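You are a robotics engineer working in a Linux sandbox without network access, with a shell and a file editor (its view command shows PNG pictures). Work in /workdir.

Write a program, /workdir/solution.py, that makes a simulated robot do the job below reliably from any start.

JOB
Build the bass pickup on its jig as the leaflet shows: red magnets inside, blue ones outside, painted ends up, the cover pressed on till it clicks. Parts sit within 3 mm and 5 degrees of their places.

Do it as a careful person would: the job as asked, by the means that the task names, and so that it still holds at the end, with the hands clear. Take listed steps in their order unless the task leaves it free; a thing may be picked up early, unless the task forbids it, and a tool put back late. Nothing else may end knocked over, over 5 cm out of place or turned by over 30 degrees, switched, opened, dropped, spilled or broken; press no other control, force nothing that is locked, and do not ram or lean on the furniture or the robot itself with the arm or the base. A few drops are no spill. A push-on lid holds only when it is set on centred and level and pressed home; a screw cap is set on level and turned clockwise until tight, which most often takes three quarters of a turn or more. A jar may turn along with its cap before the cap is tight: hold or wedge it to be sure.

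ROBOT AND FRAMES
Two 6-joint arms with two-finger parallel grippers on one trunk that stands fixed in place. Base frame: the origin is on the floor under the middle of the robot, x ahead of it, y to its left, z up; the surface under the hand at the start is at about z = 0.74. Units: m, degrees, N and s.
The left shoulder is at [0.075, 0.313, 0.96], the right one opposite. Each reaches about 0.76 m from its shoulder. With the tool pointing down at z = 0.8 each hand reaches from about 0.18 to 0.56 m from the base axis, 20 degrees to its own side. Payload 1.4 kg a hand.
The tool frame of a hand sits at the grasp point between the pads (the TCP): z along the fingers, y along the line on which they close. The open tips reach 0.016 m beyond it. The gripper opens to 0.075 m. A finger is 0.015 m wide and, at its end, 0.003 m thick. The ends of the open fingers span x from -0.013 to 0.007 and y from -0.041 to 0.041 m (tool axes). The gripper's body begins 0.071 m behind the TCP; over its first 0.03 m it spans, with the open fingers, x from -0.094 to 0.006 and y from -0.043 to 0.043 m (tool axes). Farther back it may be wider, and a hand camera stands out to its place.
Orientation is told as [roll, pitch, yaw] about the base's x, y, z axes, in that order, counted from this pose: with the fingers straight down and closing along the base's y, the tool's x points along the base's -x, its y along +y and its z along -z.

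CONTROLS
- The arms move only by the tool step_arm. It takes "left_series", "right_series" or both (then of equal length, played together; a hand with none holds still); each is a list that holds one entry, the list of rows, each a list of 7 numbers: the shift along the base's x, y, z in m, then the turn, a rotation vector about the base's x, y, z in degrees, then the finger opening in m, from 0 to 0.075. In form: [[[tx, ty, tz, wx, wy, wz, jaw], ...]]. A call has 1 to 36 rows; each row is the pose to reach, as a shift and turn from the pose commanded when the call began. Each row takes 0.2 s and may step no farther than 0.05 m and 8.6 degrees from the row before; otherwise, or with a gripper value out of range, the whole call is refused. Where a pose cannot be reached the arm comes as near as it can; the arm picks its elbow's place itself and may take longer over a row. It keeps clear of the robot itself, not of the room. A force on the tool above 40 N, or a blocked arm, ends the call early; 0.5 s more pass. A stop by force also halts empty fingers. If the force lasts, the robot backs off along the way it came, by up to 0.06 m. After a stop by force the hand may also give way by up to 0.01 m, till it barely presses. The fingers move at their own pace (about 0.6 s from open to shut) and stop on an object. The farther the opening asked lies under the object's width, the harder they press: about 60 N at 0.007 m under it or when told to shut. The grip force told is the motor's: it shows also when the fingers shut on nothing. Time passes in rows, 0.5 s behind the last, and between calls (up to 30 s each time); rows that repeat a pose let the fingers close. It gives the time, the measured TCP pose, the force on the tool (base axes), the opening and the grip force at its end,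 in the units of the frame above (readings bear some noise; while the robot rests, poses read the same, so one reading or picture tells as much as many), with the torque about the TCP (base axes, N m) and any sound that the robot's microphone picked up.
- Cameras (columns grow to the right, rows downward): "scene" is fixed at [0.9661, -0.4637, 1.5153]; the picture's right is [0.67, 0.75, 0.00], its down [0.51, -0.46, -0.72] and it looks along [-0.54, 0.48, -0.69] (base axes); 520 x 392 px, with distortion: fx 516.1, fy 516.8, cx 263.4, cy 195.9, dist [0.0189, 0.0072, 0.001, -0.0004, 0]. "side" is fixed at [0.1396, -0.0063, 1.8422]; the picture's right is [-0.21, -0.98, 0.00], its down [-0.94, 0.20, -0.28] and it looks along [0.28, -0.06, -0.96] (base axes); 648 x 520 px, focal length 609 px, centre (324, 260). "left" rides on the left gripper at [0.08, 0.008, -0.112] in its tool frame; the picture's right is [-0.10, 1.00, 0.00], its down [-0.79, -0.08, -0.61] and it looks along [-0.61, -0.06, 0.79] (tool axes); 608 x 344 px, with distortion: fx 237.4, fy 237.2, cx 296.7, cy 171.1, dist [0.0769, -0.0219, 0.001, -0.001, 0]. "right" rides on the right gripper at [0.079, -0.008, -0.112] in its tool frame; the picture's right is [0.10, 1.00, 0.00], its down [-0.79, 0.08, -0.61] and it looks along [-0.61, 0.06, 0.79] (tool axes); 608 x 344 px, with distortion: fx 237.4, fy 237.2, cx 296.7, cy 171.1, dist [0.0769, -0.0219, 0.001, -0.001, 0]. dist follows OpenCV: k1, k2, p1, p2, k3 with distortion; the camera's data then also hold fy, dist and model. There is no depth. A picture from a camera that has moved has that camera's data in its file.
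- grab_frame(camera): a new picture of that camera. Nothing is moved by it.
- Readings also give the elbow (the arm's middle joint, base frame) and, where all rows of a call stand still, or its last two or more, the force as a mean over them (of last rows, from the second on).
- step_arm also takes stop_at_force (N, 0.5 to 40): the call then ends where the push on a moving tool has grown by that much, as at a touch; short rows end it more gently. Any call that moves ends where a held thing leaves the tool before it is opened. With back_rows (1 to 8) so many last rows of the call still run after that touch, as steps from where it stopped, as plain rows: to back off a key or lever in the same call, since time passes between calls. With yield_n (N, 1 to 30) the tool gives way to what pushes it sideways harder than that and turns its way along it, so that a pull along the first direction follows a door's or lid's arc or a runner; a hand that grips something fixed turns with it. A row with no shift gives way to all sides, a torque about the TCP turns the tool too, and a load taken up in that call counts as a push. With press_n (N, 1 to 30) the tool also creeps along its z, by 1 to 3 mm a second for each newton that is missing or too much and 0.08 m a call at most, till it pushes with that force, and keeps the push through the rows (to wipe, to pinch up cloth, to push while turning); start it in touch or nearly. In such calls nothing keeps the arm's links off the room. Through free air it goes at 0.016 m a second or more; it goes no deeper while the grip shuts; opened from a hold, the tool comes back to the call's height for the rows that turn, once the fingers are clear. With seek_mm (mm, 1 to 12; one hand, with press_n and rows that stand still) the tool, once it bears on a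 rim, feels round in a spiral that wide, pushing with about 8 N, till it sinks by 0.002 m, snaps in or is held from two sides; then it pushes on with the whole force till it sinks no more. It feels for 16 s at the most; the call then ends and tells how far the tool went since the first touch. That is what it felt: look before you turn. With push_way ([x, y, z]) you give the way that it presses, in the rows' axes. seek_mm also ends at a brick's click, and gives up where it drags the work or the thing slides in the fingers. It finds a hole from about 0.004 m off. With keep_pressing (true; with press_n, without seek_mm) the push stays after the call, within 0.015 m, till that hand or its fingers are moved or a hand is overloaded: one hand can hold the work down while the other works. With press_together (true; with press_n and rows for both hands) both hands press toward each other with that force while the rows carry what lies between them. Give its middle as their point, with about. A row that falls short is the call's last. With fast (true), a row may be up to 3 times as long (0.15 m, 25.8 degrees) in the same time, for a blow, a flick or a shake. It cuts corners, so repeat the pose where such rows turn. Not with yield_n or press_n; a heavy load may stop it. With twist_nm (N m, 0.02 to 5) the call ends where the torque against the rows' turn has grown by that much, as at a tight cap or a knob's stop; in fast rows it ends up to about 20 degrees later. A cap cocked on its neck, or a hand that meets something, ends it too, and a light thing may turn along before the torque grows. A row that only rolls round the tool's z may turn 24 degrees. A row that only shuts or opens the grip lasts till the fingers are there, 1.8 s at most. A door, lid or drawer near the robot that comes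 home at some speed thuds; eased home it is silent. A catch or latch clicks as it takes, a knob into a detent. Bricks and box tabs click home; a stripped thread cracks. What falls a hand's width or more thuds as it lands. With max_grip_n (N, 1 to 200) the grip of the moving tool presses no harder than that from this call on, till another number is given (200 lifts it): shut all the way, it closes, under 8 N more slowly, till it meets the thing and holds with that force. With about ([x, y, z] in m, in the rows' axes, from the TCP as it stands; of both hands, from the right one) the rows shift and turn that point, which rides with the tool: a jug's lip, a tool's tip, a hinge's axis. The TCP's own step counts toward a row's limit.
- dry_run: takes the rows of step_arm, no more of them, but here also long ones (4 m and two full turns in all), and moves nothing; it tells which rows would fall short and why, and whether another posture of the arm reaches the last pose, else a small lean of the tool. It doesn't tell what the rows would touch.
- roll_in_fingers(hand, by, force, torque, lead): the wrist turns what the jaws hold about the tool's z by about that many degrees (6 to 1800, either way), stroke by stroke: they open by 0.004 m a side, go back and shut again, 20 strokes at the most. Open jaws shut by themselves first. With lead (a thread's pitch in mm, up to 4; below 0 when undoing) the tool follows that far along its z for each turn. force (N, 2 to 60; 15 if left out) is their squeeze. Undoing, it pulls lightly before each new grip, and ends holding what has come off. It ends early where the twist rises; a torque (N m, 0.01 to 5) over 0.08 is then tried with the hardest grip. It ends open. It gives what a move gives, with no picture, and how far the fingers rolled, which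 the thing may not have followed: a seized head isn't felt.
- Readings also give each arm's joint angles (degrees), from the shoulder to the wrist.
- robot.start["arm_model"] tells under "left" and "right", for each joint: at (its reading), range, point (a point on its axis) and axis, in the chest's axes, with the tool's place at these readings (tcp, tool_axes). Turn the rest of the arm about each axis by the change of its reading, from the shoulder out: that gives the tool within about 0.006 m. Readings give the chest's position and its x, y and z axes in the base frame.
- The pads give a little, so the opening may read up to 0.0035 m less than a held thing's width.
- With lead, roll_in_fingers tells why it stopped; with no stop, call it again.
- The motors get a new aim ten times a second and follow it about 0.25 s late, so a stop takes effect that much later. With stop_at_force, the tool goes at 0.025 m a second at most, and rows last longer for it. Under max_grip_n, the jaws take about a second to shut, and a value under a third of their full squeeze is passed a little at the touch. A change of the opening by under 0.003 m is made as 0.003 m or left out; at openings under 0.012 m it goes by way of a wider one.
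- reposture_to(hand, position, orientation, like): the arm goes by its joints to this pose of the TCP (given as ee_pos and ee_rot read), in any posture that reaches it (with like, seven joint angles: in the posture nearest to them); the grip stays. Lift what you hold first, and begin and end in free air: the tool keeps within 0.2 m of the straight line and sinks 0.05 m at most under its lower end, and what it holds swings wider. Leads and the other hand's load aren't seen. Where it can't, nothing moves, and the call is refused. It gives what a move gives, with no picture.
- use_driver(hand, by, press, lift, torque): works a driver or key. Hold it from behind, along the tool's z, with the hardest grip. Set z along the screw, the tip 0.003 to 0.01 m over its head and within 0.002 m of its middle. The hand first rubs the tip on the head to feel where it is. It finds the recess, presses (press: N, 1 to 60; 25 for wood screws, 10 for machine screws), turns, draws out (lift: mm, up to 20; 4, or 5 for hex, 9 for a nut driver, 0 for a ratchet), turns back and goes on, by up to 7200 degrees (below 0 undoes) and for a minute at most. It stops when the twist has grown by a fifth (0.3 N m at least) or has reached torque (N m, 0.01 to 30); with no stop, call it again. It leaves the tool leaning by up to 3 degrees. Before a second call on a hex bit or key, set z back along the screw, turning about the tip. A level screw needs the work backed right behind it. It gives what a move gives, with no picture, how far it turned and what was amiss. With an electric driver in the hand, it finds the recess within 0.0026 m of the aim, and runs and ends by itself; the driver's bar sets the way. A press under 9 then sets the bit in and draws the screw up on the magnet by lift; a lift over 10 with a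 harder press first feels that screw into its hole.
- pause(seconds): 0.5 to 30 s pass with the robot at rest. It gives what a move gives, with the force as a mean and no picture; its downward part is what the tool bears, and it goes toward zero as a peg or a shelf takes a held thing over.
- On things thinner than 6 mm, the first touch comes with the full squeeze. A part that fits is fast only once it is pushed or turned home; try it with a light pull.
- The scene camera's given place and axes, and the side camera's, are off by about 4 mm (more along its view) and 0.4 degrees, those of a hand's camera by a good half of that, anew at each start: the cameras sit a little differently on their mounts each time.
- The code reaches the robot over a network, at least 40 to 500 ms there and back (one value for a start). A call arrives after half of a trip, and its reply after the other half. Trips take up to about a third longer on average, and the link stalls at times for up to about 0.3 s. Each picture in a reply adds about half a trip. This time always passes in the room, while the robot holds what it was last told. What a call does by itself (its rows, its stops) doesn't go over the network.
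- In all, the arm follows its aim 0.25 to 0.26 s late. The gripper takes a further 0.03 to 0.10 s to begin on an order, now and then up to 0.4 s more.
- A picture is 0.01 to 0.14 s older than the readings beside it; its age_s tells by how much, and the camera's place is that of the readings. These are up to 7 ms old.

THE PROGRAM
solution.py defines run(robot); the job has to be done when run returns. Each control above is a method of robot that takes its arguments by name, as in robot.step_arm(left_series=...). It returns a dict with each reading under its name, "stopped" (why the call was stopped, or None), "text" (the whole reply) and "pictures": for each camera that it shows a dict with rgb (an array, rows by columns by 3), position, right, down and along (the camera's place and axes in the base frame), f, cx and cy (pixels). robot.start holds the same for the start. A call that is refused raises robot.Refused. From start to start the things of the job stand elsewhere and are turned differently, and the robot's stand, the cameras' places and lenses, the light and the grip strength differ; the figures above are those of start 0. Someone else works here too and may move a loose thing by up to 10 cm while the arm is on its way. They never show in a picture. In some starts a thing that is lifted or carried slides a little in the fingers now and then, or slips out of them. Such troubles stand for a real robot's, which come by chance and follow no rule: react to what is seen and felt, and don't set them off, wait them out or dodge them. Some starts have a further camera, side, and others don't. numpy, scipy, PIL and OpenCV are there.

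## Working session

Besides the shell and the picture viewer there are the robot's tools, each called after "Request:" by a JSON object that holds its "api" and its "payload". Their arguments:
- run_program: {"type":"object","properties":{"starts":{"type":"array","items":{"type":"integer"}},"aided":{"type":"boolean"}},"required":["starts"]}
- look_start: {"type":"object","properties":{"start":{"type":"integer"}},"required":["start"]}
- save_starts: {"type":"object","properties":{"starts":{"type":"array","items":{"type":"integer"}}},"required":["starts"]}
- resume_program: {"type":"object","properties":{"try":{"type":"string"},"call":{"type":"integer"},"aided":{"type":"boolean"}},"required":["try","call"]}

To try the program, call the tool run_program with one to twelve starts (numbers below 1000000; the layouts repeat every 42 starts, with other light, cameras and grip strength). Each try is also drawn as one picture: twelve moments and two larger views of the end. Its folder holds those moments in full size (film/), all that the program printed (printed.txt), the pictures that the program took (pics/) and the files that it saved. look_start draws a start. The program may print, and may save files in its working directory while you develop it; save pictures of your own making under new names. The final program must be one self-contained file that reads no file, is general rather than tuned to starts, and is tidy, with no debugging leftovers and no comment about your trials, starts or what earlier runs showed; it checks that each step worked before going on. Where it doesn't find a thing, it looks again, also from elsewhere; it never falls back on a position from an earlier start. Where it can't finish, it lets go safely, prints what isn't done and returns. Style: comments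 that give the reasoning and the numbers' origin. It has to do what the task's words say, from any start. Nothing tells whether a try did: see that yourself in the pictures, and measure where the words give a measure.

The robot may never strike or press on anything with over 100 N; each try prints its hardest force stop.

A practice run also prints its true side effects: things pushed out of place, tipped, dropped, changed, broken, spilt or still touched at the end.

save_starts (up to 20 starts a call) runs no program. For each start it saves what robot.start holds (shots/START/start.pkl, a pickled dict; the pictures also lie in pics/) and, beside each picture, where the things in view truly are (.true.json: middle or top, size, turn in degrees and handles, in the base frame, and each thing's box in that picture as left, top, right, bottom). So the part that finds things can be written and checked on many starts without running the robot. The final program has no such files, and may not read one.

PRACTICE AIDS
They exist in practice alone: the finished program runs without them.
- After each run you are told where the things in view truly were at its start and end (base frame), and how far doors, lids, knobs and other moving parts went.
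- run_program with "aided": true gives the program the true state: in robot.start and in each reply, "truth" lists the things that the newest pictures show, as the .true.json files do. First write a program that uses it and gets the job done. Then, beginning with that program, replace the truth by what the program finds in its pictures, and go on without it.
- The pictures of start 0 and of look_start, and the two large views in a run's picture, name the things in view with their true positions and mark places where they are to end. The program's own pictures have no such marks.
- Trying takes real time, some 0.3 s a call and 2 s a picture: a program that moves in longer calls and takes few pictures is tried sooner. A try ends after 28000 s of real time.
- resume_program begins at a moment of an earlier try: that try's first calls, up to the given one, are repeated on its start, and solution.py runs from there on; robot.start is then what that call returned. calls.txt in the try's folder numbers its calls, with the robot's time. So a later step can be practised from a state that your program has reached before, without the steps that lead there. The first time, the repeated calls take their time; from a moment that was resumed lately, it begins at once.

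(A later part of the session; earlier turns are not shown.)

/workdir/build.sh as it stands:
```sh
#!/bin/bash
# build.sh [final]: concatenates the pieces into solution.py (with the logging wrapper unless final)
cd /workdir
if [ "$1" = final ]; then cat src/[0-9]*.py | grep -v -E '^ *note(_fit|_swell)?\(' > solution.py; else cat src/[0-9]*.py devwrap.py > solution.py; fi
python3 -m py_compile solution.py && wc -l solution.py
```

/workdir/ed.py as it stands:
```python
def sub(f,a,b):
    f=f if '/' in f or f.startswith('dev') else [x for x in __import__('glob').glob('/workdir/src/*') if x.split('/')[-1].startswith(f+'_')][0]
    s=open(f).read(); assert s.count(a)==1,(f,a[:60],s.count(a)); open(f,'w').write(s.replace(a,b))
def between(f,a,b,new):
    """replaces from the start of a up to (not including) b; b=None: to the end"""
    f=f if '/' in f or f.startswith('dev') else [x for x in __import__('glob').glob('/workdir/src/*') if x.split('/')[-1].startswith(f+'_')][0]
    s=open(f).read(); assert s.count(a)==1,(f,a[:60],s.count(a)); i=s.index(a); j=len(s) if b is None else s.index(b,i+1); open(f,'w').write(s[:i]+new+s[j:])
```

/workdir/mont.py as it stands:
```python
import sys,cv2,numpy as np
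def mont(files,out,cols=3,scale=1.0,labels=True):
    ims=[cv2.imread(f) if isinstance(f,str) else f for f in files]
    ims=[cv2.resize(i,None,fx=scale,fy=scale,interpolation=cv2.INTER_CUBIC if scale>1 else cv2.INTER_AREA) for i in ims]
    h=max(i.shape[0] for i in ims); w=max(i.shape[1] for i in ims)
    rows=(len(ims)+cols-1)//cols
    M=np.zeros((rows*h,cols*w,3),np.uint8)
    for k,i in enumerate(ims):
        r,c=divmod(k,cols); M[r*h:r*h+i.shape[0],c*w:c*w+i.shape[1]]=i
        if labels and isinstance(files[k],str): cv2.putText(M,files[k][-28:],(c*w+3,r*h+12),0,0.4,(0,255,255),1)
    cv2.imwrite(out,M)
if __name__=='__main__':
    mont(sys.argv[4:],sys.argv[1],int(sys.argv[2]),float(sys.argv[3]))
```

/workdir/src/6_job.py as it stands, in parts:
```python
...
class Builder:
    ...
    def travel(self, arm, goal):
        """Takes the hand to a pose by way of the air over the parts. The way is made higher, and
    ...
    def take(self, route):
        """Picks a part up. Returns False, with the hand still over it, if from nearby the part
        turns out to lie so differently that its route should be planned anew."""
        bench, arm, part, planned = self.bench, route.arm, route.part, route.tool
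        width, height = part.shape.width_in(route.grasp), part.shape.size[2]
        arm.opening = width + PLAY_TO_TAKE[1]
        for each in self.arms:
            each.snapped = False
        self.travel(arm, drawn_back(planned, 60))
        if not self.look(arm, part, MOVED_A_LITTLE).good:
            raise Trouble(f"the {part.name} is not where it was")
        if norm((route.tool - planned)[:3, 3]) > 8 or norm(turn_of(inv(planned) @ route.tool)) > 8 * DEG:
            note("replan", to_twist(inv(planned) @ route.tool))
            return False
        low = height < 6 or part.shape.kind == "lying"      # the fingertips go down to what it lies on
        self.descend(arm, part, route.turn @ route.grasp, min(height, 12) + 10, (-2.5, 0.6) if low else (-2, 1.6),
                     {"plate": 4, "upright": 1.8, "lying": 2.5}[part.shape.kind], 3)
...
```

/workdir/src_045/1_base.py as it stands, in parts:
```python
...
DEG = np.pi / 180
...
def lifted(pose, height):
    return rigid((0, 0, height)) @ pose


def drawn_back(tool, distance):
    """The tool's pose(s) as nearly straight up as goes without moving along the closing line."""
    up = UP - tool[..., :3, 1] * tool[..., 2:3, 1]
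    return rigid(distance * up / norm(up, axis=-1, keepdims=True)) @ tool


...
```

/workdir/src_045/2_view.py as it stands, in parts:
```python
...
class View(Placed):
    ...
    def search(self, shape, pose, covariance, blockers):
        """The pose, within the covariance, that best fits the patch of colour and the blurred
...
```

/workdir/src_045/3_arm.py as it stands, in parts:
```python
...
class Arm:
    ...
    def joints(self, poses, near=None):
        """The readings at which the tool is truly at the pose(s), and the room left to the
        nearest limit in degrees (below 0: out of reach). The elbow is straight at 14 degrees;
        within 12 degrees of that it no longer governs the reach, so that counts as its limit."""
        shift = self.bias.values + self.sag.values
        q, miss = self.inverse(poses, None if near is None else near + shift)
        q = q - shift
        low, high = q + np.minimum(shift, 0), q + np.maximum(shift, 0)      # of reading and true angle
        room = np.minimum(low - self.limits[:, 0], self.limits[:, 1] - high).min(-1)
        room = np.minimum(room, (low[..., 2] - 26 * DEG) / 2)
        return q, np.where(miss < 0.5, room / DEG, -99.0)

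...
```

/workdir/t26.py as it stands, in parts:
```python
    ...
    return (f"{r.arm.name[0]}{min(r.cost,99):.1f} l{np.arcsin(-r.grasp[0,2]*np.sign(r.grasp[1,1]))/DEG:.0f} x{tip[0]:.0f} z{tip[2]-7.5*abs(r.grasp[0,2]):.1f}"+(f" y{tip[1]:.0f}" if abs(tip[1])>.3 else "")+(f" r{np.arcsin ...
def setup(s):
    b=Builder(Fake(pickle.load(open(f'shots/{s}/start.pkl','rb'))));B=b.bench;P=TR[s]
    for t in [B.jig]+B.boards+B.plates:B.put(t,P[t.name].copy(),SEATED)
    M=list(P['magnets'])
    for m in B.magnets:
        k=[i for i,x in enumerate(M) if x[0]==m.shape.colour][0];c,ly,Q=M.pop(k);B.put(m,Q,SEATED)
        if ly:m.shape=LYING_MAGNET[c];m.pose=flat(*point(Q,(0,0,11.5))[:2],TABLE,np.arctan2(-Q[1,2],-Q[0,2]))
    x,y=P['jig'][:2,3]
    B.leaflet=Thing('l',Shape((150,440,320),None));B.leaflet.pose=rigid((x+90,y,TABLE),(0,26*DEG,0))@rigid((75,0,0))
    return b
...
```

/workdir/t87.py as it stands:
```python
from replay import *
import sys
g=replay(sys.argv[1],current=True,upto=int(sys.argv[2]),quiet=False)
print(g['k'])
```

```bash
cd /workdir && cat dev.py; (time timeout 570 python t26.py bas,coi,mag,top,cov $(seq 0 2 41) > o_l0.txt) 2>&1 | grep real & (timeout 570 python t26.py bas,coi,mag,top,cov $(seq 1 2 41) > o_l1.txt); wait; sort -n o_l0.txt o_l1.txt > o_26.txt; wc -l o_26.txt
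```

```text
"""development helpers: loads the src pieces into this namespace"""
import sys,pickle,glob,time,os
SRC=''.join(open(f).read() for f in sorted(glob.glob('/workdir/src/[0-9]*.py')))
open('/workdir/_all.py','w').write(SRC)
exec(compile(SRC,'/workdir/_all.py','exec'))
from mont import mont
np.set_printoptions(precision=2,suppress=True,linewidth=200)
class Fake:
    def __init__(s,start): s.start=start
def bgr(v): return np.ascontiguousarray(np.clip(v.image,0,255).astype(np.uint8)[...,::-1])
def big(v,k=3): return cv2.resize(bgr(v),None,fx=k,fy=k,interpolation=cv2.INTER_CUBIC)
def dots(im,px,k=3,c=(0,255,0),r=1):
    for p in px:
        if np.isfinite(p).all() and abs(p).max()<5000: cv2.circle(im,tuple(np.round(((p+.5)*k-.5)*16).astype(int)),int(r*16),c,-1,cv2.LINE_AA,4)
note=note_fit=note_swell=lambda *a:None
real	0m32.743s
0 o_26.txtTraceback (most recent call last):
  File "/workdir/_all.py", line 807, in call
    return getattr(self.robot, control)(**arguments)
           ~~~~~~~^^^^^^^^^^^^^^^^^^^^^
AttributeError: 'Fake' object has no attribute 'reposture_to'

During handling of the above exception, another exception occurred:

Traceback (most recent call last):
  File "/workdir/t26.py", line 38, in <module>
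    for s in S:print(s,' | '.join(play(s,steps)),flush=True)
                                  ~~~~^^^^^^^^^
  File "/workdir/t26.py", line 34, in play
    part.shape=UPRIGHT_MAGNET.get(part.shape.colour,part.shape);part.pose=seat.pose;b.seat(part,seat)
                                                                                    ~~~~~~^^^^^^^^^^^
  File "/workdir/_all.py", line 1990, in seat
    self.inspect(part)
    ~~~~~~~~~~~~^^^^^^
  File "/workdir/_all.py", line 1631, in inspect
    self.travel(arm, arm.within_reach(tool_pose(part.pose[:3, 3] + (part.shape.size[2] + 55) * UP, 0, -20 * DEG)))
    ~~~~~~~~~~~^^^^^^^^^^^^^^^^^^^^^^^^^^^^^^^^^^^^^^^^^^^^^^^^^^^^^^^^^^^^^^^^^^^^^^^^^^^^^^^^^^^^^^^^^^^^^^^^^^^
  File "/workdir/_all.py", line 1532, in travel
    arm.settle_command()
    ~~~~~~~~~~~~~~~~~~^^
  File "/workdir/_all.py", line 919, in settle_command
    reply = self.call("reposture_to", hand=self.name, position=(self.command[:3, 3] / 1000).tolist(),
  File "/workdir/_all.py", line 808, in call
    except self.robot.Refused as refusal:
           ^^^^^^^^^^^^^^^^^^
AttributeError: 'Fake' object has no attribute 'Refused'
```

```bash
cd /workdir && sed -i 's/^def setup(s):/Builder.inspect=lambda *a:None\ndef setup(s):/' t26.py && cat > plan_all.sh <<'E'
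#!/bin/bash
# plan_all.sh out: offline planning of all 42 layouts
cd /workdir; export OMP_NUM_THREADS=1 OPENBLAS_NUM_THREADS=1
python t26.py bas,coi,mag,top,cov $(seq 0 2 41) > o_l0.txt & sleep 3; python t26.py bas,coi,mag,top,cov $(seq 1 2 41) > o_l1.txt; wait; sort -n o_l0.txt o_l1.txt > $1; wc -l $1
E
chmod +x plan_all.sh; time ./plan_all.sh o_26.txt
```

```text
Still running in the background as job /tmp/bash_jobs.1000/aacd26a265d5 (pid 20232).
```

```bash
cd /workdir; wc -l o_l0.txt o_l1.txt; ps aux --sort=-%cpu | head -4 | cut -c1-150
```

```text
  21 o_l0.txt
  20 o_l1.txt
  41 total
USER       PID %CPU %MEM    VSZ   RSS TTY      STAT START   TIME COMMAND
root        48  0.8  0.0      0     0 ?        S    Dec28  12:05 [kswapd0]
```

```bash
cd /workdir && sleep 60; cp -r src src_048 && python - <<'E'
from ed import *
sub('3','''within 12 degrees of that it no longer governs the reach, so that counts as its limit."""''','''within 16 degrees of that it hardly governs the reach and the hand may swing, so that
        counts as its limit."""''')
sub('3','(low[..., 2] - 26 * DEG) / 2','(low[..., 2] - 30 * DEG) / 2')
E
grep -n "within_reach" src/*.py | cut -c1-170; wc -l o_26.txt; (./plan_all.sh o_30.txt > /dev/null 2>&1 &)
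```

```text
src/3_arm.py:248:    def within_reach(self, pose):
src/6_job.py:101:        pose = arm.within_reach(tool_pose((x - back, y + arm.side * across, height), -arm.side * yaw * DEG))
src/6_job.py:163:        self.travel(arm, arm.within_reach(tool_pose(part.pose[:3, 3] + (part.shape.size[2] + 55) * UP, 0, -20 * DEG)))
src/6_job.py:325:            tool, body = arm.within_reach(rigid((seat.pose - arm.pose())[:3, 3]) @ arm.pose()), arm.body()
42 o_26.txt
```

```bash
cd /workdir && cat > t94.py <<'E'
import re,sys
for l in open(sys.argv[1]):
    s,rest=l.split(' ',1);R=rest.strip().split(' | ')
    print(s,' | '.join(r for r in R if float(re.search(r' [lr]([\d.]+) l',r).group(1))>5.5 or 'REST' in r))
E
python t94.py o_26.txt | cut -c1-220
```

```text
0 
1 
2 bra l9.8 l-0 x-10 z-2.0 REST 390,0 y90 | bla l11.6 l-12 x-10 z0.4 REST 390,0 y135 | cre r5.7 l-44 x-18 z10.0
3 bra l9.8 l-36 x-18 z-2.0 | cop r6.2 l-48 x-10 z3.0 | blu r7.0 l4 x-0 z12.0 REST 390,0 y-0 | bla l10.2 l-36 x-18 z-2.0 | cre l6.6 l-48 x-10 z10.0
4 
5 blu r1.4 l-36 x1 z0.8 REST 330,-40 y135 STAND
6 
7 
8 
9 bra l5.8 l-32 x-10 z-2.0 | bla l6.5 l-32 x-10 z-2.0
10 
11 bra l9.5 l24 x55 z-2.0 | cop r6.2 l-48 x-10 z3.0 | blu l1.4 l-36 x1 z0.8 REST 390,0 y45 STAND | bla l10.3 l-36 x-10 z-2.0
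12 
13 
14 bla l6.5 l-8 x-10 z-2.0 REST 370,-20 y-0
15 
16 
17 
18 bra l7.3 l-32 x-2 z-2.0 | bla l6.5 l-32 x-10 z-2.0
19 
20 cop r7.5 l-4 x-10 z3.0 REST 390,0 y45 | blu r6.2 l4 x-0 z12.0 REST 390,0 y-0 | red r6.8 l4 x-0 z15.0 REST 390,0 y-0 | blu r9.7 l4 x-0 z12.0 REST 390,0 y-0 | bla l7.3 l-28 x-10 z-2.0
21 
22 cop r7.1 l-16 x-10 z3.0 REST 390,0 y45 | red r6.1 l4 x-0 z15.0 REST 390,0 y-0 | blu r5.7 l4 x-0 z12.0 REST 390,0 y-0 | blu l11.2 l-36 x3 z9.0 | bla l5.9 l-20 x-2 z-2.0
23 
24 
25 bra l6.0 l-32 x-18 z-2.0 | bla l6.2 l-32 x-18 z-2.0
26 
27 red r5.0 l4 x-0 z15.0 REST 370,0 y-0
28 red r5.0 l4 x-0 z15.0 REST 370,0 y-0
29 blu l1.4 l-36 x1 z0.8 REST 330,0 y-135 STAND
30 
31 cop l11.3 l-44 x-37 z3.0 | blu r6.2 l4 x-0 z12.0 REST 390,0 y-0 | red r6.5 l4 x-0 z15.0 REST 390,0 y-0 | red r6.8 l4 x-0 z15.0 REST 390,0 y-0 | blu r9.6 l4 x-0 z12.0 REST 390,0 y-0 | bla l7.3 l-28 x-10 z-2.0
32 
33 
34 bra r7.4 l-28 x-18 z1.3 y-2 | bla l6.5 l-8 x-10 z-2.0 REST 370,-20 y-0
35 bra l6.6 l-4 x-18 z-2.0 REST 370,-20 y-0 | bla l6.5 l-8 x-10 z-2.0 REST 370,-20 y-0
36 bra l9.2 l20 x55 z-2.0
37 bra l5.8 l-32 x-18 z-2.0 | cop r5.8 l16 x-18 z3.0 | bla l6.2 l-32 x-18 z-2.0
38 blu r2.1 l-40 x5 z0.8 REST 330,-20 y135 STAND
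39 bra l5.8 l-32 x-10 z-2.0 | bla l6.5 l-32 x-10 z-2.0
40 red r6.7 l-24 x2 z14.8 | blu r5.0 l4 x-0 z12.0 REST 390,0 y-0
41 
```

```bash
cd /workdir && python - <<'E'
from ed import *
sub('6','self.travel(arm, drawn_back(planned, 60))','self.travel(arm, lifted(drawn_back(planned, 25), 35))')
E
sleep 560; wc -l o_l0.txt o_l1.txt
```

```text
  10 o_l0.txt
   9 o_l1.txt
  19 total
```

```bash
cd /workdir && sleep 570; wc -l o_l0.txt o_l1.txt
```

```text
  20 o_l0.txt
  19 o_l1.txt
  39 total
```

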